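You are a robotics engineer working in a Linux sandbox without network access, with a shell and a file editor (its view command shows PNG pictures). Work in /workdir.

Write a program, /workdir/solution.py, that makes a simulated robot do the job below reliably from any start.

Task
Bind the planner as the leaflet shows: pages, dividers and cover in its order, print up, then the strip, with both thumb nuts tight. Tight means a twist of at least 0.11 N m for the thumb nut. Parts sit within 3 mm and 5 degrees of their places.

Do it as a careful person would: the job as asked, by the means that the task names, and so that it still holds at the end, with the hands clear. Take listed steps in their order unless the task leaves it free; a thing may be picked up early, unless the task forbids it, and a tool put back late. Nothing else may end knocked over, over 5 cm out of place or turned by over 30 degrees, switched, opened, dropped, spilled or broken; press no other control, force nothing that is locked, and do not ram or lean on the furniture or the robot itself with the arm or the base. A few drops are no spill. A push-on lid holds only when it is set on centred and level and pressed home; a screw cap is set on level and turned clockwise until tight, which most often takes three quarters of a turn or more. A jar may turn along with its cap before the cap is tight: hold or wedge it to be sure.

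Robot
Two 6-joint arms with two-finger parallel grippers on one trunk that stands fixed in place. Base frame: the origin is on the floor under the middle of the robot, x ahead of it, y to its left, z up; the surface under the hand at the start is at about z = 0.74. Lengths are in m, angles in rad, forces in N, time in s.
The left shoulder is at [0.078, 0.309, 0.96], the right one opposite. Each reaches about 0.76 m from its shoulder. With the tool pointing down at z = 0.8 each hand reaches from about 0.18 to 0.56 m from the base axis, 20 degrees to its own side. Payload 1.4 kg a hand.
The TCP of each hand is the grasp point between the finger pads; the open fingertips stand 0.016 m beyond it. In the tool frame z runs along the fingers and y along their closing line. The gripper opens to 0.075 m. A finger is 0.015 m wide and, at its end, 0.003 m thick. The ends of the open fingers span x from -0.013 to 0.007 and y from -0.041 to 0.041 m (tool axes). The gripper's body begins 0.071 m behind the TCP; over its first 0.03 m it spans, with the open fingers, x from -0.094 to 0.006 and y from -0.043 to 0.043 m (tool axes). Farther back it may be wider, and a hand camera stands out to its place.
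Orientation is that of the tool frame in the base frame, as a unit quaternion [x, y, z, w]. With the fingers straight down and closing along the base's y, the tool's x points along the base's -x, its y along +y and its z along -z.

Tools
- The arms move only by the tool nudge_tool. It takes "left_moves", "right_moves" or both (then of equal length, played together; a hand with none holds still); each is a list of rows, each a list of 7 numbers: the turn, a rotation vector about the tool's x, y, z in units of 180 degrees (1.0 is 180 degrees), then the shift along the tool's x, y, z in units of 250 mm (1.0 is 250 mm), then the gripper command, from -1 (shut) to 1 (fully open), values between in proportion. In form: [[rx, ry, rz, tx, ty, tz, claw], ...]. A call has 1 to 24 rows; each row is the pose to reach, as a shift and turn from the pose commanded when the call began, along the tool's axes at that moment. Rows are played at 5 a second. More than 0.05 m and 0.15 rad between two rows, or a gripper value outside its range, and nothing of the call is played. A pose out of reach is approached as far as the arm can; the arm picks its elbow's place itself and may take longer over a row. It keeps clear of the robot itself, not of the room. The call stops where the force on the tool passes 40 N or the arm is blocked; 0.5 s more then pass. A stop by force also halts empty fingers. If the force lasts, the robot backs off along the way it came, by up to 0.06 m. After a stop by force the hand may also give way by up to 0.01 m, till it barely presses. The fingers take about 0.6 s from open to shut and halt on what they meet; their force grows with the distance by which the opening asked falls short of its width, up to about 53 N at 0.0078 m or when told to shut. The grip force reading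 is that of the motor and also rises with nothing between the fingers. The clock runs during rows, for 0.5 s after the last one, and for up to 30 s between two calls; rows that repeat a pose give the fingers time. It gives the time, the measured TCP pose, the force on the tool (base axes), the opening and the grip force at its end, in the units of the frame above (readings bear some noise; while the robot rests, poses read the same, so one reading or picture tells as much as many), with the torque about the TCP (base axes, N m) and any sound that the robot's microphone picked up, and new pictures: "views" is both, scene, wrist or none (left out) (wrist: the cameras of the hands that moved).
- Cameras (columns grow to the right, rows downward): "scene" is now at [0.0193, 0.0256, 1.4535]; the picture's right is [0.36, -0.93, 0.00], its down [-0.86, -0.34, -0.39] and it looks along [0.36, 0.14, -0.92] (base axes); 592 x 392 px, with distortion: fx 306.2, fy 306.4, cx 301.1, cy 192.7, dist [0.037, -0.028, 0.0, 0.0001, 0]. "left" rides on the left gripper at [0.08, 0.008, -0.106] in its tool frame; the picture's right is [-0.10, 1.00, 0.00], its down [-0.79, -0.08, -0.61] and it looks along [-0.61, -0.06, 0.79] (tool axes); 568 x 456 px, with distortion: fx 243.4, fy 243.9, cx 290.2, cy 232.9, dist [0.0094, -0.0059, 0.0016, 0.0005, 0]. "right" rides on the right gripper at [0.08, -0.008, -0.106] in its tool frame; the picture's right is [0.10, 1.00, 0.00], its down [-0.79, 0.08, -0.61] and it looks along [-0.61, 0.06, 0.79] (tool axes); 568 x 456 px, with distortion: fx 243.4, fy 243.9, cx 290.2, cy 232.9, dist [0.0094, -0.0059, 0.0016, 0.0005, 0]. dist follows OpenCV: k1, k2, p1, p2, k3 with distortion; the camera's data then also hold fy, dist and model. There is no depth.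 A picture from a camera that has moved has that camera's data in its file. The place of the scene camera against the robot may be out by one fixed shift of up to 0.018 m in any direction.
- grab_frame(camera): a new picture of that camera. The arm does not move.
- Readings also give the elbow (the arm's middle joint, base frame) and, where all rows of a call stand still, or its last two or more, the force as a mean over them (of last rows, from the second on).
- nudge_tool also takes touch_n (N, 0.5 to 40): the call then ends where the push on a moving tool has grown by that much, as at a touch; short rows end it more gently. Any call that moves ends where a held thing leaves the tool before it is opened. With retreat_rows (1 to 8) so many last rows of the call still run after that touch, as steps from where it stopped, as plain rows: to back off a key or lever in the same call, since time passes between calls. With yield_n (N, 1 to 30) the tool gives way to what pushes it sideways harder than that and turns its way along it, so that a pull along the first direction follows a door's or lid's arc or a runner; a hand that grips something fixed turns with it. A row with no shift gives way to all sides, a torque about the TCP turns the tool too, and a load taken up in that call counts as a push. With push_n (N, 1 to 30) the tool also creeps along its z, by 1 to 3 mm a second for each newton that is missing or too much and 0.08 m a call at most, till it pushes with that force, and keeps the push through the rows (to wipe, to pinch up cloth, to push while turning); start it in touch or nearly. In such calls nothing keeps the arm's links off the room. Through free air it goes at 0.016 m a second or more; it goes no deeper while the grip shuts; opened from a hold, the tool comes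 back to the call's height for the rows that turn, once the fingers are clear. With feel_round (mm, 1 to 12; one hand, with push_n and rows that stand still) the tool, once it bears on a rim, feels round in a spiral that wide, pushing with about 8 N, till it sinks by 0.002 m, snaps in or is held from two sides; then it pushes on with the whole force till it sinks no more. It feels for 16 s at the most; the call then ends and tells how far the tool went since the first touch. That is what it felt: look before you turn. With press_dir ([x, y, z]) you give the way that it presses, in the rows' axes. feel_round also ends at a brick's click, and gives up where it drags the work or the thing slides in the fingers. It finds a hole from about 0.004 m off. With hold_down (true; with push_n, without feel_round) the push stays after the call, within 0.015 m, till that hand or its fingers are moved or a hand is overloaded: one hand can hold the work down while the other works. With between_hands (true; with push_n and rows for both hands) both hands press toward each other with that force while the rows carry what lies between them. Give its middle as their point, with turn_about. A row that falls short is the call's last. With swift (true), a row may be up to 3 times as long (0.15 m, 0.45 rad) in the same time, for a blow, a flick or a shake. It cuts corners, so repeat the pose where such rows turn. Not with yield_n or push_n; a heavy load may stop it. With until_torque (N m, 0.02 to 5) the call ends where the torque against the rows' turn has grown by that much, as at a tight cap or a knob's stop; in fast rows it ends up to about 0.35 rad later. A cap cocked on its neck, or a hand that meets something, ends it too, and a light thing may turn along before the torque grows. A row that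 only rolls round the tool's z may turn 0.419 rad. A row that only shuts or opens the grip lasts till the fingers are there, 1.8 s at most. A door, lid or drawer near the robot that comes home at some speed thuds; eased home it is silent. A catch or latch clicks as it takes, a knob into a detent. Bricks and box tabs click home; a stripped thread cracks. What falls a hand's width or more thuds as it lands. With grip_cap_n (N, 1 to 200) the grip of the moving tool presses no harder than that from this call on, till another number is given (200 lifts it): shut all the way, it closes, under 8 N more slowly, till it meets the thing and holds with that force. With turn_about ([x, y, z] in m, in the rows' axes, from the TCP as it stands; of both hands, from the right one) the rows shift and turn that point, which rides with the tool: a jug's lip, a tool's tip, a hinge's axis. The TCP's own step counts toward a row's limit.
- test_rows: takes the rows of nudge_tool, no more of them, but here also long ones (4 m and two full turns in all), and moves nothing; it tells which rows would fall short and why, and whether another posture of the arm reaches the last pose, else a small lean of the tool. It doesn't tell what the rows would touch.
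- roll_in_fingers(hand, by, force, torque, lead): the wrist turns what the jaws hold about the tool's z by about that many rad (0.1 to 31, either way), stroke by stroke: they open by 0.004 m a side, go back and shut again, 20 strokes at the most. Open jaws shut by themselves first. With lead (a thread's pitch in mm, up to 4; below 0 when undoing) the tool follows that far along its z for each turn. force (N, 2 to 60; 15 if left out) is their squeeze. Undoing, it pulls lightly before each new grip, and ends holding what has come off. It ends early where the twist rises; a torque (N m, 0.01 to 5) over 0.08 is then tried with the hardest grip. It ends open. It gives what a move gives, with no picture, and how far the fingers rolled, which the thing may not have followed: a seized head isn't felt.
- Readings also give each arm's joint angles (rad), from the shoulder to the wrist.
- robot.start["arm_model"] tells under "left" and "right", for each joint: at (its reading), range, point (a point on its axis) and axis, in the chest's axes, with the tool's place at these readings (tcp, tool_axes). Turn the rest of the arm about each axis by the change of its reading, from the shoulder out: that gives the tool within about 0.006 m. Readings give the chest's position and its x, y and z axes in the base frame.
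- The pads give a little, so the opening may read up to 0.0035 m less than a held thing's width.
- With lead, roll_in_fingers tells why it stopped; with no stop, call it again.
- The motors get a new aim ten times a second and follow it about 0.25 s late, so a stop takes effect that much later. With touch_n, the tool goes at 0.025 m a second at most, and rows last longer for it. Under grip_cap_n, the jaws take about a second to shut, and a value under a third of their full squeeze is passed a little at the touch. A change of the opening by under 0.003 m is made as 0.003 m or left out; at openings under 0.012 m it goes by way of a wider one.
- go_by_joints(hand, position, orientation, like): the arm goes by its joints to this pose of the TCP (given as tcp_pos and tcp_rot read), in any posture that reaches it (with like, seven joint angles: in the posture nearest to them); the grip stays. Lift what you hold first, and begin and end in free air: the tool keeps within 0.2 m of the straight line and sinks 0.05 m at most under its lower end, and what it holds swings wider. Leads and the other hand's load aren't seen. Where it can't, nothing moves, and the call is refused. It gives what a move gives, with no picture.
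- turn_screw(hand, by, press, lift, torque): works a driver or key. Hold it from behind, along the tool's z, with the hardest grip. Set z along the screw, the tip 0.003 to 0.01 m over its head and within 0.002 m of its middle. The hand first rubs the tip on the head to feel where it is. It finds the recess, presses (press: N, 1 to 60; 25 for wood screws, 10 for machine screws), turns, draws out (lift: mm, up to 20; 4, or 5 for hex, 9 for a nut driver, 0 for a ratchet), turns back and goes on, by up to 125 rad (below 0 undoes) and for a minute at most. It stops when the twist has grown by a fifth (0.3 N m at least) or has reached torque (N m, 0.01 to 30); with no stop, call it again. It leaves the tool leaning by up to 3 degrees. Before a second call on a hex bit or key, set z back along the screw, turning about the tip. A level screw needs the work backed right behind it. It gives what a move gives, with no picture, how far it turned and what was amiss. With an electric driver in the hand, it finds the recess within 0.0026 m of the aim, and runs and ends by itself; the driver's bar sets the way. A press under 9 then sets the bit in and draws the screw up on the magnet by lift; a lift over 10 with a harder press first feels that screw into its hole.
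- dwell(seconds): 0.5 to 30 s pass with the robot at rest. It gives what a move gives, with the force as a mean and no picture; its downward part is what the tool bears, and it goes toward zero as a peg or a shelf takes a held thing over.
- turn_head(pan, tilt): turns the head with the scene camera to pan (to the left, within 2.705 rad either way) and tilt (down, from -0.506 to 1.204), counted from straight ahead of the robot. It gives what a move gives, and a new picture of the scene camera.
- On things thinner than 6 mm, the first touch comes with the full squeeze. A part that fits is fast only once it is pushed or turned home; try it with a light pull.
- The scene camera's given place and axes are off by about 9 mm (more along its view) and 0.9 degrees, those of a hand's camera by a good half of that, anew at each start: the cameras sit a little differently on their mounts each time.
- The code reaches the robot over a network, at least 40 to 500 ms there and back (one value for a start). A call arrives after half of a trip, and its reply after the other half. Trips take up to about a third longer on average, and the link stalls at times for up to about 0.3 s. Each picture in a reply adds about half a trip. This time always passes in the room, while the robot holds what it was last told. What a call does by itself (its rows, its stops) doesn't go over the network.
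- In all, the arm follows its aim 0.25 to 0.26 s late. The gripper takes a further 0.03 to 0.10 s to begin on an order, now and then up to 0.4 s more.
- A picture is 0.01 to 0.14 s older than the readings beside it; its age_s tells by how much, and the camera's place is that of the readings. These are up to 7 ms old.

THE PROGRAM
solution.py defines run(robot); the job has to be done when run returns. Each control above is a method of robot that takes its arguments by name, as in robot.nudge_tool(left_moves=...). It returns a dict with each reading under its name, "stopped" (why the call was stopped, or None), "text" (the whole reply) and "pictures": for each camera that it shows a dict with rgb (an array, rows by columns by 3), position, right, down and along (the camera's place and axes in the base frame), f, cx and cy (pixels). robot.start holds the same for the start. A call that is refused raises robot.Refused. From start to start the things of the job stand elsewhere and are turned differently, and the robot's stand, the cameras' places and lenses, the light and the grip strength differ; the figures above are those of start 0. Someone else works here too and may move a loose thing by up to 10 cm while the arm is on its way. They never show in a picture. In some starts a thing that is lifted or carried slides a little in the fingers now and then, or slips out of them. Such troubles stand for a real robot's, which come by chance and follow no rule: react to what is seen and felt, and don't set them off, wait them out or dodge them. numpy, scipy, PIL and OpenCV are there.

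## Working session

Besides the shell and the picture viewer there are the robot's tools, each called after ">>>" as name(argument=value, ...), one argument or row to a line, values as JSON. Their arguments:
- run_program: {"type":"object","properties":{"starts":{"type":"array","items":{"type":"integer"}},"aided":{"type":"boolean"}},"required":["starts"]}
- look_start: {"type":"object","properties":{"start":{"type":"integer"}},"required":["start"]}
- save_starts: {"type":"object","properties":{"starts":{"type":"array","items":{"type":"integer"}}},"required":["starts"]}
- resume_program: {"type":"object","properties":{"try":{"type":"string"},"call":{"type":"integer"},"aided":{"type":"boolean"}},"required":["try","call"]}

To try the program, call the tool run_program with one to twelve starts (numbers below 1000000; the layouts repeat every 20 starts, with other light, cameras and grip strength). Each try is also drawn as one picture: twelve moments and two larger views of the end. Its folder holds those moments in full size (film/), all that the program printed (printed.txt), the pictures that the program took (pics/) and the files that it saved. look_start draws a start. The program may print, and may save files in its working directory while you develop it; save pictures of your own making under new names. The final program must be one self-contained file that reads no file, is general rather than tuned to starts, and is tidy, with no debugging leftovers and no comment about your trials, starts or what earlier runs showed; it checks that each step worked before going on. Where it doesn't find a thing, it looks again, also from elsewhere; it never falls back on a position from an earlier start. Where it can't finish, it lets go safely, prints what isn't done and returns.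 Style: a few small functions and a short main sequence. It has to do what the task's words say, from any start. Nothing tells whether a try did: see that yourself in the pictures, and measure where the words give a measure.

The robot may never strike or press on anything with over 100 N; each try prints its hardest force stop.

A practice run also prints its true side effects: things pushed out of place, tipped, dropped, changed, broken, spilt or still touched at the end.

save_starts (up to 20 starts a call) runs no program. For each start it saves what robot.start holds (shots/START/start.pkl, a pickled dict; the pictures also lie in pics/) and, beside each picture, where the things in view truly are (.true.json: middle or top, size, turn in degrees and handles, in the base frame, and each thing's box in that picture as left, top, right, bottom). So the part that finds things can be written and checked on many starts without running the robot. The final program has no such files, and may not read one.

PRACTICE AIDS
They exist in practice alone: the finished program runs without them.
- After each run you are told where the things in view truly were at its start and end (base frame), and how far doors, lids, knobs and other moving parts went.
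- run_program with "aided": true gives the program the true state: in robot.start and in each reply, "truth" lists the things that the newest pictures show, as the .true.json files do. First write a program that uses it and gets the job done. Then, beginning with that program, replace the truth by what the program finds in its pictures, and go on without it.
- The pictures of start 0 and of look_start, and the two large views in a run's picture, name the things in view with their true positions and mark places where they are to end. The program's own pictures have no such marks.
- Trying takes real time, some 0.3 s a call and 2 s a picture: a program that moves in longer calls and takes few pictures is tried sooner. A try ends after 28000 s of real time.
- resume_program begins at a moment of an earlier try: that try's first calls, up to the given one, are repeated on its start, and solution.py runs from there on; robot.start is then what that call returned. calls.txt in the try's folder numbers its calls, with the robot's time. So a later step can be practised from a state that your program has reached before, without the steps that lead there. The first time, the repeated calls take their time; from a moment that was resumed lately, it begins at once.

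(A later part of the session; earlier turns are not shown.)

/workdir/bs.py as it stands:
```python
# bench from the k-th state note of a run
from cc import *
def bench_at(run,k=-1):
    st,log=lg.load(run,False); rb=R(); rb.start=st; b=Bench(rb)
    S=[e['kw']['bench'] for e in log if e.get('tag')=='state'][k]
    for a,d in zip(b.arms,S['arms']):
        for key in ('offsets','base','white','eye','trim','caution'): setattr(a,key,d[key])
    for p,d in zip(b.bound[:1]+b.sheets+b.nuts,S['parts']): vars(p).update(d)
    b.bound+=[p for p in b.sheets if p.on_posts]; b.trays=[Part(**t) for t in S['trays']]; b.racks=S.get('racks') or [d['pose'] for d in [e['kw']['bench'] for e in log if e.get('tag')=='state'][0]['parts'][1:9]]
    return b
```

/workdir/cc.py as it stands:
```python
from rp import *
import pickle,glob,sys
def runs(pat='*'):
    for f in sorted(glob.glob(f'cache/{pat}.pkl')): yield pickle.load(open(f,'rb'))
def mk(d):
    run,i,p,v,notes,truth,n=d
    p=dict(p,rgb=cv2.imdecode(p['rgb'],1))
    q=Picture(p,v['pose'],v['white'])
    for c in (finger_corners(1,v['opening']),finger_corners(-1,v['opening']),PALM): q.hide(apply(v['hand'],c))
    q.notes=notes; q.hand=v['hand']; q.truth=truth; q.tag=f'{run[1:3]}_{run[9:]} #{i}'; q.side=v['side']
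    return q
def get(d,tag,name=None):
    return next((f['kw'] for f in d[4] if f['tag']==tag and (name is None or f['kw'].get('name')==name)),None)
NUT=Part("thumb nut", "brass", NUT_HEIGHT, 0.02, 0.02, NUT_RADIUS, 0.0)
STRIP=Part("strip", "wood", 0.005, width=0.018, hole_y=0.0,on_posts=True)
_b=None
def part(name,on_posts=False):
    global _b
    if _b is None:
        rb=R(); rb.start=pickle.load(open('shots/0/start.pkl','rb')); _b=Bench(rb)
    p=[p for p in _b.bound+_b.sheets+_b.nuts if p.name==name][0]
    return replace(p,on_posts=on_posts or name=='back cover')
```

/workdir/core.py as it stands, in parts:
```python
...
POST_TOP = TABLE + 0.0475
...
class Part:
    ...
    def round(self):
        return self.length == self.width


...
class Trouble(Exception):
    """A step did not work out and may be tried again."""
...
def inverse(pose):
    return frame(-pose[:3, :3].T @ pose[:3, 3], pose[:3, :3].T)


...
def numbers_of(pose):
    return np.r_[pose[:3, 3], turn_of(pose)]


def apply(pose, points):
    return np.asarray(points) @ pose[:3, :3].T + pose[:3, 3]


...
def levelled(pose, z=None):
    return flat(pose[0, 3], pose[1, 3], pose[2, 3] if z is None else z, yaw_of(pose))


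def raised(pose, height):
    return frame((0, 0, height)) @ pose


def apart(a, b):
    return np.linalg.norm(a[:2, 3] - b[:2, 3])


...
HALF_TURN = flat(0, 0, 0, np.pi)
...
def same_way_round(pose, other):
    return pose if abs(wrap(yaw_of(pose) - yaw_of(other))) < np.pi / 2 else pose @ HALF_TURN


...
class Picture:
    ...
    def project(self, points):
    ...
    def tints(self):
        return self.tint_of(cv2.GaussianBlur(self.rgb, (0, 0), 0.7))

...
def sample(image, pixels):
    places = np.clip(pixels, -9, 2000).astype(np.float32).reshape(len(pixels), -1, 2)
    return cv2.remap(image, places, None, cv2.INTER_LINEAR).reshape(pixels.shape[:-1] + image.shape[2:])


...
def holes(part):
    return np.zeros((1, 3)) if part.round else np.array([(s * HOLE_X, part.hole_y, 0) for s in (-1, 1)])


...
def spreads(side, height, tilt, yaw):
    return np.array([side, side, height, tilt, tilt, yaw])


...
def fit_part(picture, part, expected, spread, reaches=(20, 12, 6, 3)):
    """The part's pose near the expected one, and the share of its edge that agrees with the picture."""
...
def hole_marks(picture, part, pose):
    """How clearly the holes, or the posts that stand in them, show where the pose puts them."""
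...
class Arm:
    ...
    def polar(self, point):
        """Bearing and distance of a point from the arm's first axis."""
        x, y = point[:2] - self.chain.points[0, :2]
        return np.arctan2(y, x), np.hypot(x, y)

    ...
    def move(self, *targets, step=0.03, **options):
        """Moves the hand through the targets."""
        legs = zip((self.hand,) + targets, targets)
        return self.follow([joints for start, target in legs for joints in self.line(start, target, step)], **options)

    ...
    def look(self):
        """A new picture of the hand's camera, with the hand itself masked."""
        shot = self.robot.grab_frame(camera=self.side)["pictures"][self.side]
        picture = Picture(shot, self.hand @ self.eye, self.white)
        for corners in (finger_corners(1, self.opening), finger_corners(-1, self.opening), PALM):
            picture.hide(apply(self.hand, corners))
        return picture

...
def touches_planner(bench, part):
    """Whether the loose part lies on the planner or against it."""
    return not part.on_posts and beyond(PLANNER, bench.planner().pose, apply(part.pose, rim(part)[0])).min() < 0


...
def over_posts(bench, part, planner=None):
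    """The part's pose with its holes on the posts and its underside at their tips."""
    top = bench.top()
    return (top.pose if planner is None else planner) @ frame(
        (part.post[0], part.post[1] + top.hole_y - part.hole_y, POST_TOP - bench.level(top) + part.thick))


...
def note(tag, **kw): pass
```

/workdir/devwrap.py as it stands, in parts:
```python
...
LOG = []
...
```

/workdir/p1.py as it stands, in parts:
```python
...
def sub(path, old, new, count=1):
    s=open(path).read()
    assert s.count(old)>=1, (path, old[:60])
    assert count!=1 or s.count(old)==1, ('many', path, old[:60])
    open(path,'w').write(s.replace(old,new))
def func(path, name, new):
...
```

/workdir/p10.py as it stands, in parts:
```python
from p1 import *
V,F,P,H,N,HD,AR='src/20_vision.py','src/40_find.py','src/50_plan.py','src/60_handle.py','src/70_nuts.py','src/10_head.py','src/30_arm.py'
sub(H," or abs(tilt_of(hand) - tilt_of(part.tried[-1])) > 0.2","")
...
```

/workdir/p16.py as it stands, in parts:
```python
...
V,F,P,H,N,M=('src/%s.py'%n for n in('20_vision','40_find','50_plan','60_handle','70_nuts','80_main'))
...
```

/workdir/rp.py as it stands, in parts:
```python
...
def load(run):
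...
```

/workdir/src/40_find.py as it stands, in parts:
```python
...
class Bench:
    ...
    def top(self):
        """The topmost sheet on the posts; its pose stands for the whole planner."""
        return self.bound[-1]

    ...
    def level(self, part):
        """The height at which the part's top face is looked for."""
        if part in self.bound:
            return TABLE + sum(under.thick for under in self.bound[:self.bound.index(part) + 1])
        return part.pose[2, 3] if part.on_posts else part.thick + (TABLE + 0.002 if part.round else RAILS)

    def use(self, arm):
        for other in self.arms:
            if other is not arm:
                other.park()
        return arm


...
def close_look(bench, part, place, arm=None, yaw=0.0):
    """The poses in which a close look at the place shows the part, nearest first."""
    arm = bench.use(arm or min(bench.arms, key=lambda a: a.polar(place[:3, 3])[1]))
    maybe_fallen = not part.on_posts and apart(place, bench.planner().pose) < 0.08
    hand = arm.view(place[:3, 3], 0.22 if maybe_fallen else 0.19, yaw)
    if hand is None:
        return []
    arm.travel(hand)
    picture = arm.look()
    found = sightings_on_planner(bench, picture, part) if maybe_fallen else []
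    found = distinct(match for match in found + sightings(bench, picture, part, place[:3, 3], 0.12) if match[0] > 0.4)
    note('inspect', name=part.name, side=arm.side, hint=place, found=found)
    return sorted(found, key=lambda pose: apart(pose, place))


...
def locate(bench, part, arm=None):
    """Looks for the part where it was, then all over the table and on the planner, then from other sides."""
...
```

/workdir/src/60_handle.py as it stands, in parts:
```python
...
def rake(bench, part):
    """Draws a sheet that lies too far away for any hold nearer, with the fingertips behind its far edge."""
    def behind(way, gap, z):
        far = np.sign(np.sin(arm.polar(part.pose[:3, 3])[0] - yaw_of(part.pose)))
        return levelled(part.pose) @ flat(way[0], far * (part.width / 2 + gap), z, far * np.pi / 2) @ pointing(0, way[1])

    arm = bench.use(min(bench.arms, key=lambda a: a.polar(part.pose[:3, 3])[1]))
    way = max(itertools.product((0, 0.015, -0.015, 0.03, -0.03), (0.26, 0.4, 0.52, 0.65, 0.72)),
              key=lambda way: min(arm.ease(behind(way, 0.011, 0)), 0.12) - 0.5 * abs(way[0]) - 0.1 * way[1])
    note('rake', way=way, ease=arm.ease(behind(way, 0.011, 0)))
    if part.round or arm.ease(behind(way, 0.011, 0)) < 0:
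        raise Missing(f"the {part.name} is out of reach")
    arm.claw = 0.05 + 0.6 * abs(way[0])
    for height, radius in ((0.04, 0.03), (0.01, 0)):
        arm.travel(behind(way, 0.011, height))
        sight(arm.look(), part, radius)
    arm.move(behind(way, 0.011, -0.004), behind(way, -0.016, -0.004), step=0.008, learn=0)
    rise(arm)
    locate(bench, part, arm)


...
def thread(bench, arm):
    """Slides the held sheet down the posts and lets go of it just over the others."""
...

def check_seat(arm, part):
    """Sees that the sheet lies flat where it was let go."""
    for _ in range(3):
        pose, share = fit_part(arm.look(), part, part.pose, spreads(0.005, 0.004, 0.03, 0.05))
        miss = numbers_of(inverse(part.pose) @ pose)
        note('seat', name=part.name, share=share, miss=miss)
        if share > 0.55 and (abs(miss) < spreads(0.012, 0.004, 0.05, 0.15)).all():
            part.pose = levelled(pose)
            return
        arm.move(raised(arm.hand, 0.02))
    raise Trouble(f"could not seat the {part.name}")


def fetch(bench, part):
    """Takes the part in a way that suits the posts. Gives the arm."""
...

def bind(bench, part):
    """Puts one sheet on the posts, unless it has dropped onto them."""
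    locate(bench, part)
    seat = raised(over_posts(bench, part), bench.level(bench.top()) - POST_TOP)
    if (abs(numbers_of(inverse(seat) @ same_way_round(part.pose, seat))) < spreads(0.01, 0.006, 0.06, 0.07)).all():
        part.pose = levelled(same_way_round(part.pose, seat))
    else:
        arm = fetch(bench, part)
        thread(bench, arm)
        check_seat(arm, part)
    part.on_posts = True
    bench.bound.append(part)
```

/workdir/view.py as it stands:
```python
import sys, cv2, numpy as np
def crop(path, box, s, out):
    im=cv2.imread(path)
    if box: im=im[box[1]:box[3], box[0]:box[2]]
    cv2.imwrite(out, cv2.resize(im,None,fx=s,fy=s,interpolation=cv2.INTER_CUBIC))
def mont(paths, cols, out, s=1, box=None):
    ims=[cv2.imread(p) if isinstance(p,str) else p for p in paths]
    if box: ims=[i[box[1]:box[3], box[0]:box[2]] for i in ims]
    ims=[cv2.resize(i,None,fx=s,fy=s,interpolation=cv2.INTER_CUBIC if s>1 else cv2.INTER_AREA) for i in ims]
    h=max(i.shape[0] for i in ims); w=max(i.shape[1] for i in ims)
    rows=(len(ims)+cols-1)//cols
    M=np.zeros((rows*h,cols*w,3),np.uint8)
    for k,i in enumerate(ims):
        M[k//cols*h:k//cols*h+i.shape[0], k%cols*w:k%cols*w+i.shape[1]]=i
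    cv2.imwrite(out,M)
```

```bash
cd /workdir && cat t73.py | head -40; cat > t80.py <<'E'
import pickle,sys,glob,numpy as np
from core import *
import t73
rows=[]
for run in sorted(glob.glob('runs/03[3-9]_*')+glob.glob('runs/040_*')):
    try: st,LOG=pickle.load(open(run+'/log.pkl','rb'))
    except Exception as e: continue
    name=None; out=[]
    for i,e in enumerate(LOG):
        if e['call']=='note':
            if e['tag']=='load': name=e['kw']['name']
            if e['tag']=='planner': out.append((name,e['kw']['share']))
    d={}
    for n,s in out: d.setdefault(n,[]).append(s)
    print(run[5:], ' | '.join('%s %.2f/%.2f'%(n[:1]+n.split()[-1][:3],v[0],min(v)) for n,v in d.items()))
E
python3 t80.py 2>&1 | tail -30
```

```text
# orthographic views of trays in the part's frame, from the hand pictures
from bs import *
def look(run,idx):
    st,log=lg.load(run,False); i=-1
    for k,e in enumerate(log):
        if e['call']!='note':
            for c,p in (e['r'].get('pictures') or {}).items():
                i+=1
                if i==idx:
                    notes=list(itertools.takewhile(lambda f:f['call']=='note',log[k+1:]))
                    return mk((run,i,p,e['view'],notes,None,0))
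if __name__=='__main__':
    ims=[]
    for run,idx,name in (('040_start44',132,'strip'),('040_start54',66,'yellow divider')):
        p=look(run,idx); pose=p.notes[0]['kw']['found'][0]
        for z in (-part(name).thick,):
            pts=apply(pose,grid((0,0),0.14,0.0004,z)); im=sample(p.rgb,p.project(pts)).astype(np.uint8)[...,::-1].copy()
            for k in range(-14,15): 
                cv2.line(im,(350+25*k,345),(350+25*k,355),(255,255,255) if k%5 else (0,0,255)); cv2.line(im,(345,350+25*k),(355,350+25*k),(255,255,255) if k%5 else (0,0,255))
            ims.append(im)
    cv2.imwrite('v/b.png',np.hstack(ims))
037_start26 gpag 0.98/0.86 | gdiv 0.85/0.35 | ypag 0.98/0.85 | ydiv 0.95/0.95 | ppag 0.95/0.00 | pdiv 0.97/0.84 | fcov 0.00/0.00 | sstr 0.85/0.83
037_start27 gpag 1.00/0.00 | gdiv 0.96/0.92 | ypag 0.98/0.00 | ydiv 0.98/0.86 | ppag 0.87/0.32 | pdiv 0.92/0.75 | fcov 0.97/0.91 | sstr 0.92/0.91 | tnut 0.90/0.80
037_start29 gpag 0.94/0.58 | gdiv 0.97/0.85 | ypag 1.00/0.82 | ydiv 1.00/0.65 | ppag 0.93/0.00 | pdiv 0.85/0.00 | fcov 0.82/0.45 | sstr 0.97/0.72 | tnut 0.90/0.83
037_start31 gpag 0.88/0.00 | gdiv 0.00/0.00 | ypag 0.00/0.00 | ydiv 0.00/0.00 | ppag 0.94/0.00 | pdiv 0.00/0.00 | fcov 0.94/0.82 | sstr 0.91/0.87 | tnut 0.96/0.07
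037_start32 gpag 0.96/0.00 | gdiv 1.00/0.00 | ypag 0.93/0.20 | ydiv 0.00/0.00 | ppag 0.90/0.00 | pdiv 0.00/0.00 | fcov 0.75/0.58 | sstr 0.97/0.91 | tnut 0.97/0.12
037_start34 gpag 0.96/0.00 | gdiv 0.92/0.88 | ypag 0.91/0.00 | ydiv 0.81/0.22
037_start36 gpag 0.98/0.96 | gdiv 0.96/0.19 | ypag 0.98/0.50 | ydiv 1.00/0.79 | ppag 0.95/0.00 | pdiv 0.85/0.00 | fcov 0.77/0.68 | sstr 0.90/0.67 | tnut 0.85/0.79
037_start39 gpag 0.98/0.76 | gdiv 0.87/0.78 | ypag 0.98/0.00 | ydiv 0.95/0.17 | ppag 0.98/0.55 | pdiv 0.94/0.00 | fcov 0.65/0.59 | sstr 0.97/0.88 | tnut 0.86/0.62
038_start20 gpag 0.00/0.00 | gdiv 0.00/0.00 | ypag 0.00/0.00 | ydiv 0.00/0.00 | ppag 0.85/0.00 | pdiv 0.00/0.00 | fcov 0.78/0.33 | sstr 0.92/0.91 | tnut 0.85/0.82
038_start21 gpag 0.96/0.85 | gdiv 0.94/0.00
038_start22 gpag 1.00/0.65 | gdiv 0.97/0.75 | ypag 0.95/0.00 | ydiv 0.83/0.00 | ppag 0.59/0.00 | pdiv 0.79/0.30 | fcov 0.68/0.68 | sstr 0.95/0.83 | tnut 0.78/0.78
038_start23 gpag 0.96/0.00 | gdiv 0.98/0.85 | ypag 0.93/0.00 | ydiv 1.00/0.45 | ppag 0.95/0.10 | pdiv 0.92/0.88 | fcov 0.95/0.00 | sstr 0.86/0.84 | tnut 0.90/0.86
038_start24 gpag 0.98/0.00 | gdiv 0.93/0.00 | ypag 0.95/0.00 | ydiv 0.95/0.88 | ppag 0.95/0.00 | pdiv 0.95/0.81
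038_start25 gpag 0.98/0.15 | gdiv 0.95/0.00 | ypag 0.98/0.97 | ydiv 1.00/0.90 | ppag 1.00/0.00 | pdiv 0.97/0.78 | fcov 0.78/0.00 | sstr 0.92/0.79 | tnut 0.79/0.68
038_start26 gpag 0.98/0.92 | gdiv 0.89/0.18 | ypag 1.00/0.00 | ydiv 0.98/0.78 | ppag 0.97/0.86 | pdiv 0.98/0.91 | fcov 0.84/0.75 | sstr 0.84/0.73 | tnut 0.89/0.69
038_start28 gpag 0.93/0.00 | gdiv 0.80/0.80 | ypag 0.98/0.00 | ydiv 0.88/0.88 | ppag 0.93/0.70 | pdiv 0.91/0.91 | fcov 0.83/0.79 | sstr 0.91/0.78 | tnut 0.97/0.97
038_start30 gpag 0.94/0.00 | gdiv 0.20/0.20 | ypag 0.96/0.00 | ydiv 0.00/0.00 | ppag 1.00/0.87 | pdiv 0.96/0.00 | fcov 0.83/0.50 | sstr 0.94/0.93 | tnut 0.85/0.82
038_start33 gpag 0.94/0.00 | gdiv 0.90/0.79 | ypag 1.00/0.97 | ydiv 0.84/0.71 | ppag 0.90/0.81 | pdiv 0.92/0.92 | fcov 0.89/0.75 | sstr 0.87/0.87 | tnut 0.99/0.87
038_start34 gpag 0.96/0.00 | gdiv 0.96/0.29 | ypag 0.95/0.84 | ydiv 0.86/0.40 | ppag 1.00/0.00 | pdiv 0.98/0.68 | fcov 0.74/0.72 | sstr 0.99/0.81 | tnut 0.61/0.61
038_start39 gpag 0.98/0.00 | gdiv 0.89/0.00 | ypag 0.95/0.00 | ydiv 0.95/0.00 | ppag 1.00/0.75 | pdiv 0.97/0.00 | fcov 0.72/0.71 | sstr 0.95/0.79 | tnut 0.94/0.76
039_start21 gpag 0.98/0.57 | gdiv 0.94/0.00 | sstr 0.99/0.53
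039_start23 gpag 0.93/0.30 | gdiv 0.95/0.60
039_start24 gpag 1.00/0.00 | gdiv 0.91/0.00
039_start28 gpag 0.94/0.00 | gdiv 0.65/0.10 | sstr 0.86/0.85
040_start40 gpag 0.80/0.35 | gdiv 0.00/0.00 | ypag 0.50/0.00 | ydiv 0.00/0.00 | ppag 0.98/0.88 | pdiv 0.00/0.00 | fcov 0.97/0.41 | sstr 0.90/0.74 | tnut 0.96/0.04
040_start41 gpag 0.96/0.00 | gdiv 0.98/0.50 | ypag 0.95/0.55 | ydiv 0.95/0.83 | ppag 0.77/0.55 | pdiv 0.98/0.00 | fcov 0.00/0.00 | sstr 0.99/0.91 | tnut 1.00/0.92
040_start43 gpag 0.91/0.00 | gdiv 0.95/0.10 | ypag 0.95/0.00 | ydiv 1.00/0.91 | ppag 0.95/0.00 | pdiv 0.97/0.80 | fcov 0.94/0.15 | sstr 0.82/0.82 | tnut 0.78/0.33
040_start44 gpag 1.00/0.00 | gdiv 0.96/0.64 | ypag 1.00/0.00 | ydiv 0.95/0.94 | ppag 0.98/0.81 | pdiv 0.97/0.78 | fcov 0.00/0.00 | sstr 0.97/0.69 | tnut 0.95/0.93
040_start48 gpag 0.98/0.00 | gdiv 0.98/0.79 | ypag 0.98/0.45 | ydiv 0.88/0.88 | ppag 0.98/0.85 | pdiv 0.74/0.62 | fcov 0.84/0.76 | sstr 0.91/0.87 | tnut 0.98/0.98
040_start54 gpag 0.98/0.00 | gdiv 0.98/0.00 | ypag 0.98/0.00 | ydiv 0.95/0.95
```

```bash
cd /workdir && cat > t81.py <<'E'
from bs import *
import glob
for run in sorted(glob.glob('runs/03[7-9]_*')+glob.glob('runs/040_*')):
    run=run[5:]
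    try: st,log=lg.load(run,False)
    except Exception: continue
    i=-1; out=[]
    for k,e in enumerate(log):
        if e['call']!='note':
            for c,p in (e['r'].get('pictures') or {}).items():
                i+=1
                notes=list(itertools.takewhile(lambda f:f['call']=='note',log[k+1:]))
                if notes and notes[0]['tag']=='seat' and notes[0]['kw']['name']=='green pages':
                    pic=mk((run,i,p,e['view'],notes,None,0))
                    s=[n for n in log[k:k+12] if n['call']=='note' and n['tag']=='state']
                    if not s: continue
                    d=s[0]['kw']['bench']['parts'][1]; P=Part(**d)
                    brass=np.clip(-0.2-2*pic.tints[...,1],0,1)
                    sp=np.array([[h+(0,0,z) for z in np.linspace(0.002,0.03,6)] for h in holes(P)])
                    px=pic.project(apply(P.pose,sp)); px2=pic.project(apply(P.pose@HALF_TURN,sp))
                    out.append('%.2f %s free %s  off %s'%(hole_marks(pic,P,P.pose), sample(brass,px).mean(1).round(2), sample(pic.free,px).mean(1).round(1), sample(brass,px2).mean(1).round(2)))
    print(run,out)
E
python3 t81.py 2>&1 | tail -32
```

```text
037_start23 ['0.99 [1.   0.98] free [1. 1.]  off [0.12 0.28]']
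037_start24 ['1.00 [1. 1.] free [1. 1.]  off [0.12 0.26]']
037_start26 ['1.00 [1. 1.] free [1. 1.]  off [0.07 0.24]']
037_start27 ['1.00 [1. 1.] free [1. 1.]  off [0.11 0.22]']
037_start29 ['1.00 [1. 1.] free [1. 1.]  off [0.02 0.25]']
037_start31 ['1.00 [1. 1.] free [1. 1.]  off [0.19 0.3 ]']
037_start32 ['1.00 [1. 1.] free [1. 1.]  off [0.15 0.15]']
037_start34 ['1.00 [1.   0.99] free [1. 1.]  off [0.1  0.27]']
037_start36 ['1.00 [1. 1.] free [1. 1.]  off [0.23 0.21]']
037_start39 ['1.00 [1. 1.] free [1. 1.]  off [0.07 0.19]']
038_start20 ['0.87 [0.81 0.93] free [1. 1.]  off [0.18 0.23]']
038_start21 ['1.00 [1. 1.] free [1. 1.]  off [0.05 0.18]']
038_start22 ['0.99 [1.   0.97] free [1. 1.]  off [0.14 0.19]']
038_start23 ['0.99 [1.   0.98] free [1. 1.]  off [0.13 0.28]']
038_start24 ['0.99 [0.98 1.  ] free [1. 1.]  off [0.13 0.27]']
038_start25 ['1.00 [1.   0.99] free [1. 1.]  off [0.07 0.21]']
038_start26 ['1.00 [1. 1.] free [1. 1.]  off [0.06 0.15]']
038_start28 ['0.99 [0.99 1.  ] free [1. 1.]  off [0.12 0.1 ]']
038_start30 ['1.00 [1. 1.] free [1. 1.]  off [0.18 0.25]']
038_start33 ['0.94 [0.89 1.  ] free [1. 1.]  off [0.09 0.18]']
038_start34 ['1.00 [1.   0.99] free [1. 1.]  off [0.19 0.27]']
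038_start39 ['1.00 [1. 1.] free [1. 1.]  off [0.07 0.21]']
039_start21 ['1.00 [1. 1.] free [1. 1.]  off [0.05 0.19]']
039_start23 ['1.00 [1. 1.] free [1. 1.]  off [0.13 0.27]']
039_start24 ['1.00 [1.   0.99] free [1. 1.]  off [0.13 0.25]']
039_start28 ['1.00 [1. 1.] free [1. 1.]  off [0.11 0.13]']
040_start40 ['0.96 [0.92 1.  ] free [1. 1.]  off [0.26 0.34]']
040_start41 ['0.99 [1.   0.99] free [1. 1.]  off [0.11 0.35]']
040_start43 ['1.00 [1.   0.99] free [1. 1.]  off [0.13 0.29]']
040_start44 ['1.00 [1. 1.] free [1. 1.]  off [0.13 0.27]']
040_start48 ['0.99 [0.98 1.  ] free [1. 1.]  off [0.08 0.05]']
040_start54 ['0.99 [0.97 1.  ] free [1. 1.]  off [0.14 0.24]']
```

```bash
cd /workdir && cat > t82.py <<'E'
import pickle,glob,numpy as np
M=[]
for run in sorted(glob.glob('runs/03[7-9]_*')+glob.glob('runs/04[0-2]_*')):
    try: st,LOG=pickle.load(open(run+'/log.pkl','rb'))
    except Exception as e: continue
    for e in LOG:
        if e['call']=='note' and e['tag']=='seat': M.append((run[5:],e['kw']['name'],e['kw']['share'],abs(e['kw']['miss'])))
A=np.array([m[3] for m in M]); np.set_printoptions(precision=4,suppress=True)
print(len(A),np.percentile(A,[50,90,99,100],axis=0), np.percentile([m[2] for m in M],[0,1,10]))
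for m in M:
    if m[3][:2].max()>0.006 or m[3][2]>0.003 or m[3][5]>0.05 or m[2]<0.65: print(m)
E
python3 t82.py; cat p1.py
```

```text
232 [[0.0006 0.0006 0.0006 0.0051 0.005  0.0021]
 [0.0017 0.003  0.0014 0.0132 0.0133 0.0161]
 [0.0036 0.0144 0.003  0.021  0.0252 0.0611]
 [0.0075 0.0173 0.0057 0.0265 0.0265 0.0629]] [0.3081 0.4694 0.8594]
('037_start21', 'green divider', np.float64(0.8895348837209303), array([0.0014, 0.0053, 0.0021, 0.0117, 0.0182, 0.0596]))
('037_start23', 'green divider', np.float64(0.8895348837209303), array([0.0015, 0.0031, 0.    , 0.0065, 0.0018, 0.0599]))
('037_start27', 'green divider', np.float64(0.9127906976744186), array([0.0016, 0.0046, 0.0015, 0.0038, 0.004 , 0.0621]))
('037_start34', 'green divider', np.float64(0.9244186046511628), array([0.0011, 0.0045, 0.0008, 0.0155, 0.0152, 0.0516]))
('037_start36', 'green divider', np.float64(0.8333333333333334), array([0.0025, 0.0158, 0.0001, 0.0052, 0.0148, 0.0301]))
('037_start36', 'green divider', np.float64(0.813953488372093), array([0.0013, 0.0162, 0.0002, 0.0021, 0.0123, 0.0313]))
('037_start36', 'green divider', np.float64(0.8372093023255814), array([0.0027, 0.0173, 0.0013, 0.0078, 0.0142, 0.0298]))
('037_start36', 'green divider', np.float64(0.9186046511627907), array([0.0002, 0.0048, 0.    , 0.0012, 0.0015, 0.0573]))
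('037_start36', 'strip', np.float64(0.8591549295774648), array([0.0027, 0.0002, 0.0032, 0.0006, 0.0253, 0.0002]))
('038_start24', 'green divider', np.float64(0.8953488372093024), array([0.0018, 0.0045, 0.0014, 0.0032, 0.0025, 0.0612]))
('038_start25', 'green divider', np.float64(0.9069767441860465), array([0.0015, 0.0042, 0.0002, 0.0046, 0.0067, 0.0629]))
('038_start34', 'green divider', np.float64(0.8837209302325582), array([0.0009, 0.0048, 0.0006, 0.0135, 0.015 , 0.0545]))
('039_start21', 'green divider', np.float64(0.3081395348837209), array([0.003 , 0.0112, 0.0045, 0.0006, 0.012 , 0.0108]))
('039_start21', 'green divider', np.float64(0.3081395348837209), array([0.0075, 0.0111, 0.0057, 0.0025, 0.0068, 0.0083]))
('039_start21', 'green divider', np.float64(0.31976744186046513), array([0.0006, 0.0067, 0.0005, 0.0009, 0.0158, 0.0402]))
('039_start21', 'green divider', np.float64(0.9418604651162791), array([0.0013, 0.0044, 0.0006, 0.0028, 0.0107, 0.0528]))
('039_start23', 'green divider', np.float64(0.9186046511627907), array([0.0011, 0.0027, 0.0012, 0.0149, 0.0032, 0.0606]))
import re
def sub(path, old, new, count=1):
    s=open(path).read()
    assert s.count(old)>=1, (path, old[:60])
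    assert count!=1 or s.count(old)==1, ('many', path, old[:60])
    open(path,'w').write(s.replace(old,new))
def func(path, name, new):
    s=open(path).read()
    m=re.search(r'(?ms)^def %s\(.*?(?=^\S|\Z)'%name, s.replace('\ndef %s('%name,'\ndef %s('%name))
    start=s.index('def %s('%name) if s.startswith('def %s('%name) else s.index('\ndef %s('%name)+1
    rest=s[start+4:]
    m=re.search(r'\n\n\n\S', rest)
    end=start+4+(m.start()+1 if m else len(rest))
    open(path,'w').write(s[:start]+new.strip('\n')+'\n'+s[end:] if new.strip() else s[:start]+s[end+2:])
```

```bash
cd /workdir && cat > p40.py <<'E'
from p1 import *
f='src/60_handle.py'
func(f,'check_seat','''
def is_seated(bench, arm, part):
    """Sees whether the sheet lies flat on the others, the first one with the posts through it, and notes its pose."""
    seat = raised(over_posts(bench, part), bench.level(bench.top()) - POST_TOP)
    for _ in range(3):
        picture = arm.look()
        pose, share = fit_part(picture, part, same_way_round(part.pose, seat), spreads(0.005, 0.004, 0.03, 0.05))
        miss = numbers_of(inverse(seat) @ pose)
        note('seat', name=part.name, share=share, miss=miss)
        threaded = len(bench.bound) > 1 or hole_marks(picture, replace(part, on_posts=True), pose) > 0.5
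        if share > 0.55 and threaded and (abs(miss) < spreads(0.011, 0.0045, 0.05, 0.12)).all():
            part.pose = levelled(pose)
            return True
        arm.move(raised(arm.hand, 0.02))
    return False
''')
func(f,'bind','''
def bind(bench, part):
    """Puts one sheet on the posts, unless it has dropped onto them."""
    locate(bench, part)
    if not (touches_planner(bench, part) and is_seated(bench, bench.nearest(part.pose), part)):
        arm = fetch(bench, part)
        thread(bench, arm)
        if not is_seated(bench, arm, part):
            raise Trouble(f"could not seat the {part.name}")
    part.on_posts = True
    bench.bound.append(part)
''')
sub(f,"arm = bench.use(min(bench.arms, key=lambda a: a.polar(part.pose[:3, 3])[1]))","arm = bench.use(bench.nearest(part.pose))")
g='src/40_find.py'
sub(g,"arm = bench.use(arm or min(bench.arms, key=lambda a: a.polar(place[:3, 3])[1]))","arm = bench.use(arm or bench.nearest(place))")
sub(g,"    def use(self, arm):","    def nearest(self, pose):\n        return min(self.arms, key=lambda arm: arm.polar(pose[:3, 3])[1])\n\n    def use(self, arm):")
E
python3 p40.py && grep -n "check_seat\|nearest(" src/*.py
```

```text
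src/40_find.py:43:    def nearest(self, pose):
src/40_find.py:130:    arm = bench.use(arm or bench.nearest(place))
src/60_handle.py:138:    arm = bench.use(bench.nearest(part.pose))
src/60_handle.py:288:    if not (touches_planner(bench, part) and is_seated(bench, bench.nearest(part.pose), part)):
```

```bash
cd /workdir && python3 - <<'E'
from p1 import *
sub('src/60_handle.py',"    if not (touches_planner(bench, part) and is_seated(bench, bench.nearest(part.pose), part)):\n        arm = fetch","    arm = min(bench.arms, key=lambda a: apart(a.hand, part.pose))\n    if not (touches_planner(bench, part) and is_seated(bench, arm, part)):\n        arm = fetch")
E
python3 build.py && python3 build.py dev && python3 -c "import solution"
```

```text
(no output)
```

>>> run_program(
  starts=[63,64,68,74],
)

```text
start 63: the program ran to its end; ended at 4454 s after 1600 calls; force stops 0; side effects: none; picture: runs/043_start63/film.png
truly, at the start (base frame, m): planner back cover middle [0.481, 0.076, 0.764], turned 77.0 degrees; green page block middle [0.463, 0.368, 0.756], turned 3.0 degrees; green divider middle [0.448, -0.263, 0.753], turned 0.0 degrees; yellow page block middle [0.467, 0.28, 0.756], turned 3.0 degrees; yellow divider middle [0.448, -0.087, 0.753], turned 0.0 degrees; pink page block middle [0.458, 0.456, 0.756], turned 3.0 degrees; pink divider middle [0.448, -0.175, 0.753], turned 0.0 degrees; planner front cover middle [0.612, 0.376, 0.753], turned -87.0 degrees; binding strip middle [0.595, -0.225, 0.754], turned -90.0 degrees; thumb nut middle [0.402, -0.018, 0.747], turned 18.0 degrees; thumb nut middle [0.593, -0.019, 0.747], turned -19.0 degrees; brown divider tray middle [0.5, -0.175, 0.746], turned -90.0 degrees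; grey page tray middle [0.518, 0.371, 0.746], turned -87.0 degrees
truly, at the end (base frame, m): planner back cover middle [0.429, 0.177, 0.776], turned 179.0 degrees; green page block middle [0.428, 0.177, 0.759], turned 180.0 degrees; green divider middle [0.423, 0.178, 0.764], turned 179.0 degrees; yellow page block middle [0.429, 0.176, 0.769], turned 179.0 degrees; yellow divider middle [0.424, 0.177, 0.774], turned 180.0 degrees; pink page block middle [0.428, 0.177, 0.779], turned 179.0 degrees; pink divider middle [0.423, 0.177, 0.784], turned 180.0 degrees; planner front cover middle [0.429, 0.177, 0.786], turned 179.0 degrees; binding strip middle [0.429, 0.159, 0.789], turned -1.0 degrees; thumb nut middle [0.481, 0.159, 0.798], turned 111.0 degrees; thumb nut middle [0.377, 0.16, 0.803], turned 51.0 degrees; grey page tray middle [0.452, 0.264, 0.746], turned -85.0 degrees; brown divider tray middle [0.498, -0.188, 0.746], turned -88.0 degrees
truly, parts that move: lilac notebook cover turns from 0 (shut) to 185 (open) degrees: -0 at the start, -0 to -0 on the way, -0 at the end; four-sticker case catch turns from 0 (shut) to 80 (open) degrees: -0 at the start, -0 to -0 on the way, -0 at the end
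Trying again: could not make out the strip.
Trying again: could not make out the thumb nut.
Trying again: could not make out the strip.
Trying again: could not make out the strip.
Trying again: could not make out the strip.
Trying again: could not make out the strip.
Trying again: could not make out the strip.
Trying again: could not make out the strip.
Trying again: could not make out the strip.
Trying again: could not make out the strip.
Trying again: could not make out the strip.
Trying again: could not make out the thumb nut.
Giving up: a step failed again and again.
Not done: thumb nut.
calls 1600 cpu 715

start 64: the program ran to its end; ended at 3901 s after 1517 calls; force stops 0; side effects: none; picture: runs/043_start64/film.png
truly, at the start (base frame, m): planner back cover middle [0.454, 0.276, 0.764], turned -169.0 degrees; green page block middle [0.461, 0.568, 0.756], turned -8.0 degrees; green divider middle [0.458, -0.051, 0.753], turned 0.0 degrees; yellow page block middle [0.449, 0.481, 0.756], turned -8.0 degrees; yellow divider middle [0.458, 0.125, 0.753], turned 0.0 degrees; pink page block middle [0.474, 0.655, 0.756], turned -8.0 degrees; pink divider middle [0.458, 0.037, 0.753], turned 0.0 degrees; planner front cover middle [0.61, 0.547, 0.753], turned -98.0 degrees; binding strip middle [0.605, -0.013, 0.754], turned -90.0 degrees; thumb nut middle [0.533, -0.17, 0.747], turned 173.0 degrees; thumb nut middle [0.572, 0.162, 0.751], turned -19.0 degrees; brown divider tray middle [0.51, 0.037, 0.746], turned -90.0 degrees; grey page tray middle [0.516, 0.56, 0.746], turned -98.0 degrees
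truly, at the end (base frame, m): green page block middle [0.499, 0.307, 0.747], turned -72.0 degrees; green divider middle [0.501, 0.301, 0.752], turned -72.0 degrees; yellow page block middle [0.499, 0.307, 0.756], turned -72.0 degrees; yellow divider middle [0.501, 0.301, 0.761], turned -72.0 degrees; pink page block middle [0.499, 0.307, 0.766], turned -72.0 degrees; pink divider middle [0.501, 0.301, 0.771], turned -72.0 degrees; planner front cover middle [0.499, 0.307, 0.773], turned -72.0 degrees; binding strip middle [0.516, 0.313, 0.777], turned 108.0 degrees; thumb nut middle [0.532, 0.263, 0.786], turned -143.0 degrees; thumb nut middle [0.501, 0.362, 0.786], turned -104.0 degrees; grey page tray middle [0.515, 0.56, 0.746], turned -98.0 degrees
truly, parts that move: pink notebook cover turns from 0 (shut) to 185 (open) degrees: -0 at the start, -0 to -0 on the way, -0 at the end; lilac notebook cover turns from 0 (shut) to 185 (open) degrees: -0 at the start, -0 to -0 on the way, -0 at the end; four-sticker case catch turns from 0 (shut) to 80 (open) degrees: -0 at the start, -0 to -0 on the way, -0 at the end
Trying again: lost hold of the strip.
Trying again: could not get the fingers round the strip.
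Trying again: could not get the fingers round the strip.
Trying again: could not get the fingers round the strip.
Trying again: could not get the fingers round the strip.
Trying again: could not get the fingers round the strip.
Trying again: could not get the fingers round the strip.
Trying again: could not get the fingers round the strip.
Trying again: could not get the fingers round the strip.
Trying again: could not make out the strip.
Trying again: could not make out the strip.
Trying again: could not make out the strip.
Trying again: could not make out the strip.
Trying again: could not make out the strip.
Trying again: could not make out the strip.
Trying again: lost hold of the thumb nut.
Trying again: could not get the fingers round the thumb nut.
The planner is bound and both thumb nuts are tight.
calls 1517 cpu 624

start 68: the program ran to its end; ended at 2426 s after 1070 calls; force stops 0; side effects: none; picture: runs/043_start68/film.png
truly, at the start (base frame, m): planner back cover middle [0.447, 0.192, 0.764], turned 45.0 degrees; green page block middle [0.355, 0.478, 0.756], turned 2.0 degrees; green divider middle [0.342, -0.154, 0.753], turned -3.0 degrees; yellow page block middle [0.357, 0.39, 0.756], turned 2.0 degrees; yellow divider middle [0.351, 0.022, 0.753], turned -3.0 degrees; pink page block middle [0.352, 0.566, 0.756], turned 2.0 degrees; pink divider middle [0.346, -0.066, 0.753], turned -3.0 degrees; planner front cover middle [0.505, 0.483, 0.753], turned -88.0 degrees; binding strip middle [0.491, -0.123, 0.754], turned -93.0 degrees; thumb nut middle [0.53, -0.024, 0.751], turned 24.0 degrees; thumb nut middle [0.47, -0.011, 0.751], turned 73.0 degrees; brown divider tray middle [0.399, -0.069, 0.746], turned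 -93.0 degrees; grey page tray middle [0.41, 0.48, 0.746], turned -88.0 degrees; planner leaflet middle [0.726, 0.288, 0.873], turned -77.0 degrees
truly, at the end (base frame, m): planner back cover middle [0.329, 0.157, 0.764], turned 49.0 degrees; green page block middle [0.33, 0.157, 0.747], turned 49.0 degrees; green divider middle [0.334, 0.161, 0.752], turned 49.0 degrees; yellow page block middle [0.33, 0.156, 0.756], turned 49.0 degrees; yellow divider middle [0.334, 0.161, 0.761], turned 49.0 degrees; pink page block middle [0.329, 0.156, 0.766], turned 49.0 degrees; pink divider middle [0.334, 0.161, 0.771], turned 49.0 degrees; planner front cover middle [0.329, 0.156, 0.773], turned 49.0 degrees; binding strip middle [0.316, 0.168, 0.777], turned -131.0 degrees; thumb nut middle [0.35, 0.208, 0.786], turned 117.0 degrees; thumb nut middle [0.282, 0.129, 0.786], turned -4.0 degrees; grey page tray middle [0.41, 0.48, 0.746], turned -88.0 degrees
truly, parts that move: lilac notebook cover turns from 0 (shut) to 185 (open) degrees: -0 at the start, -0 to -0 on the way, -0 at the end; pink notebook cover turns from 0 (shut) to 185 (open) degrees: -0 at the start, -0 to -0 on the way, -0 at the end; three-sticker case lid turns from 0 (shut) to 175 (open) degrees: -0 at the start, -0 to -0 on the way, -0 at the end
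The planner is bound and both thumb nuts are tight.
calls 1070 cpu 388

start 74: the program ran to its end; ended at 2453 s after 1106 calls; force stops 0; side effects: none; picture: runs/043_start74/film.png
truly, at the start (base frame, m): planner back cover middle [0.452, 0.223, 0.764], turned -16.0 degrees; green page block middle [0.4, 0.48, 0.756], turned 15.0 degrees; green divider middle [0.384, -0.157, 0.753], turned 1.0 degrees; yellow page block middle [0.423, 0.395, 0.756], turned 15.0 degrees; yellow divider middle [0.379, 0.019, 0.753], turned 1.0 degrees; pink page block middle [0.377, 0.565, 0.756], turned 15.0 degrees; pink divider middle [0.382, -0.069, 0.753], turned 1.0 degrees; planner front cover middle [0.545, 0.52, 0.753], turned -75.0 degrees; binding strip middle [0.53, -0.116, 0.754], turned -89.0 degrees; thumb nut middle [0.52, 0.038, 0.751], turned -151.0 degrees; thumb nut middle [0.565, 0.041, 0.751], turned 17.0 degrees; brown divider tray middle [0.434, -0.068, 0.746], turned -89.0 degrees; grey page tray middle [0.453, 0.495, 0.746], turned -75.0 degrees
truly, at the end (base frame, m): planner back cover middle [0.329, 0.113, 0.764], turned 0.0 degrees; green page block middle [0.33, 0.113, 0.747], turned -1.0 degrees; green divider middle [0.335, 0.112, 0.752], turned -1.0 degrees; yellow page block middle [0.329, 0.112, 0.756], turned -1.0 degrees; yellow divider middle [0.335, 0.113, 0.761], turned 0.0 degrees; pink page block middle [0.329, 0.113, 0.766], turned 0.0 degrees; pink divider middle [0.335, 0.113, 0.771], turned 0.0 degrees; planner front cover middle [0.329, 0.113, 0.773], turned 0.0 degrees; binding strip middle [0.329, 0.131, 0.777], turned 180.0 degrees; thumb nut middle [0.278, 0.131, 0.786], turned 26.0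 degrees; thumb nut middle [0.382, 0.13, 0.786], turned -154.0 degrees; grey page tray middle [0.453, 0.495, 0.746], turned -75.0 degrees
truly, parts that move: four-sticker case catch turns from 0 (shut) to 80 (open) degrees: -0 at the start, -0 to -0 on the way, -0 at the end; pink notebook cover turns from 0 (shut) to 185 (open) degrees: -0 at the start, -0 to -0 on the way, -0 at the end; lilac notebook cover turns from 0 (shut) to 185 (open) degrees: -0 at the start, -0 to -0 on the way, -0 at the end; four-sticker case lid turns from 0 (shut) to 175 (open) degrees: -0 at the start, -0 to -0 on the way, -0 at the end
Trying again: lost hold of the thumb nut.
The planner is bound and both thumb nuts are tight.
calls 1106 cpu 374
```

```bash
cd /workdir && cat tr.py | head -30; cat pv.py | head -30; python3 t76.py 043_start63 043_start64 043_start68 043_start74 2>&1 | tail -60
```

```text
# trace of a run: python3 tr.py RUN [from_call [to_call]] [tags]
import sys,lg,numpy as np
from core import *
np.set_printoptions(precision=1, suppress=True, linewidth=200)
def P(p): return '(%.0f %.0f %.1f %.0fd)'%(p[0,3]*1e3,p[1,3]*1e3,(p[2,3]-.74)*1e3,np.degrees(yaw_of(p)))
def fmt(k,v):
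    if k in('bench','eye','hand'): return ''
    if isinstance(v,np.ndarray): return f'{k}='+(P(v) if v.shape==(4,4) else ' '.join('%.1f'%x for x in v.ravel()*1e3))
    if isinstance(v,list): return f'{k}='+' '.join(P(x) if isinstance(x,np.ndarray) else '%.2f'%x[0] if isinstance(x,tuple) else str(x) for x in v[:4])
    if isinstance(v,(float,np.floating)): return f'{k}=%.3g'%v
    return f'{v}' if k in('name','side') else f'{k}={v}'
def trace(run,a=0,b=10**6,tags=None):
    st,log=lg.load(run,False); n=0; npic=0
    for e in log:
        if e['call']!='note':
            n+=1; r=e['r']; npic+=len(r.get('pictures') or {})
            if a<=n<=b and 'torque' not in (r.get('stopped') or '') and (r.get('stopped') or e.get('refused') or 'out of reach' in r.get('text','') or e['call'] not in('nudge_tool','grab_frame','go_by_joints')):
                print(n,e['call'],'!!',r.get('stopped'),e.get('refused',''),r.get('text','')[:200].replace('\n',' '))
        elif a<=n<=b and (e['tag'] in tags if tags else e['tag'] not in('cal',)):
            extra=''
            if e['tag'] in('twist','seton'):
                i=next(k for k,f in enumerate(log) if f is e)
                T=next((f['r']['truth'] for f in (log[i:] if e['tag']=='twist' else log[i::-1]) if f['r'].get('pictures') and f['r'].get('truth')),[])
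                S=[t for t in T if t['name']=='binding strip']
                extra=' || '+' '.join('%s z%.0f rel %.0f'%(t['centre'][:2],t['foot_top_z'][0]*1e3,(t['yaw']-S[0]['yaw'])%360) for t in T if 'nut' in t['name'] and t['centre'][2]>.77 and S)+(' strip %.0f'%S[0]['yaw'] if S else '')
            print(f'{n}#{npic-1}',e['tag'],' '.join(fmt(k,v) for k,v in e['kw'].items())+extra)
if __name__=='__main__':
    nums=[int(x) for x in sys.argv[2:] if x.isdigit()]; tags=[x for x in sys.argv[2:] if not x.isdigit()]
    trace(sys.argv[1],*nums,tags=tags)
# python3 pv.py RUN:idx RUN:idx ... -> v/b.png
import sys,lg
from view import mont
ims=[]; cache={}
for a in sys.argv[1:]:
    run,idx=a.split(':')
    if run not in cache: cache[run]=lg.pics(lg.load(run,False)[1])
    for i in idx.split(','): t,c,p=cache[run][int(i)]; ims.append(lg.lab(f'{run} #{i} {c}',p))
mont(ims,4 if len(ims)>6 else 3,'v/b.png',.75 if len(ims)>6 else 1)
043_start63 | #29 hints strip [0.49] ; #59 seat green divider [ -1.   4.   0.   6.   1. -69.] ; #175 sight thumb nut 0.64 ; #176 sight thumb nut 0.68 ; #177 sight thumb nut 0.56 ; #179 grasp thumb nut x5 ; #268 notfound thumb nut ; #276 hints thumb nut [] ; #283 sight strip 0.18 ; #285 TROUBLE could not make out the strip ; #293 sight strip 0.55 ; #294 sight thumb nut 0.46 ; #294 TROUBLE could not make out the thumb nut ; #301 sight strip 0.21 ; #303 TROUBLE could not make out the strip ; #310 sight strip 0.16 ; #311 notfound strip ; #320 TROUBLE could not make out the strip ; #326 notfound thumb nut ; #336 notfound thumb nut ; #337 notfound thumb nut ; #338 notfound thumb nut ; #339 notfound thumb nut ; #340 notfound thumb nut ; #349 notfound thumb nut ; #351 notfound thumb nut ; #352 notfound thumb nut ; #353 notfound thumb nut ; #354 notfound thumb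 nut ; #363 notfound thumb nut ; #366 sight strip 0.14 ; #367 notfound strip ; #376 TROUBLE could not make out the strip ; #381 sight thumb nut 0.67 ; #382 sight thumb nut 0.64 ; #383 sight thumb nut 0.68 ; #384 notfound thumb nut ; #393 notfound thumb nut ; #394 notfound thumb nut ; #397 sight strip 0.45 ; #398 notfound strip ; #407 TROUBLE could not make out the strip ; #414 notfound thumb nut ; #423 notfound thumb nut ; #424 notfound thumb nut ; #425 notfound thumb nut ; #428 sight strip 0.20 ; #430 TROUBLE could not make out the strip ; #434 sight thumb nut 0.62 ; #435 sight thumb nut 0.57 ; #436 sight thumb nut 0.60 ; #437 sight thumb nut
043_start64 | 365 STOP stopped in row 9 (right hand): the held thing left the tool; the comma ; #139 TROUBLE lost hold of the strip ; #146 grasp could not get the fingers round the strip x3 ; #146 TROUBLE could not get the fingers round the strip ; #155 grasp could not get the fingers round the strip x6 ; #155 TROUBLE could not get the fingers round the strip ; #161 grasp could not get the fingers round the strip x3 ; #161 TROUBLE could not get the fingers round the strip ; #167 grasp could not get the fingers round the strip x3 ; #167 TROUBLE could not get the fingers round the strip ; #173 grasp could not get the fingers round the strip x3 ; #173 TROUBLE could not get the fingers round the strip ; #179 grasp could not get the fingers round the strip x3 ; #179 TROUBLE could not get the fingers round the strip ; #185 grasp could not get the fingers round the strip x3 ; #185 TROUBLE could not get the fingers round the strip ; #191 grasp could not get the fingers round the strip x3 ; #191 TROUBLE could not get the fingers round the strip ; #262 sight strip 0.33 ; #263 notfound strip ; #272 notfound strip ; #274 TROUBLE could not make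 out the strip ; #281 sight strip 0.37 ; #283 TROUBLE could not make out the strip ; #290 sight strip 0.39 ; #292 TROUBLE could not make out the strip ; #299 sight strip 0.47 ; #301 TROUBLE could not make out the strip ; #308 sight strip 0.23 ; #309 notfound strip ; #318 TROUBLE could not make out the strip ; #326 sight strip 0.48 ; #328 TROUBLE could not make ou
043_start68 | #76 seat yellow pages [ -0.   0.   2. -11. -47.  -8.] ; #182 sight thumb nut 0.64 ; #182 grasp thumb nut x3
043_start74 | #59 seat green divider [ -2.   3.   1.  14.  -3. -62.] ; #159 TROUBLE lost hold of the thumb nut ; #167 grasp thumb nut x4
```

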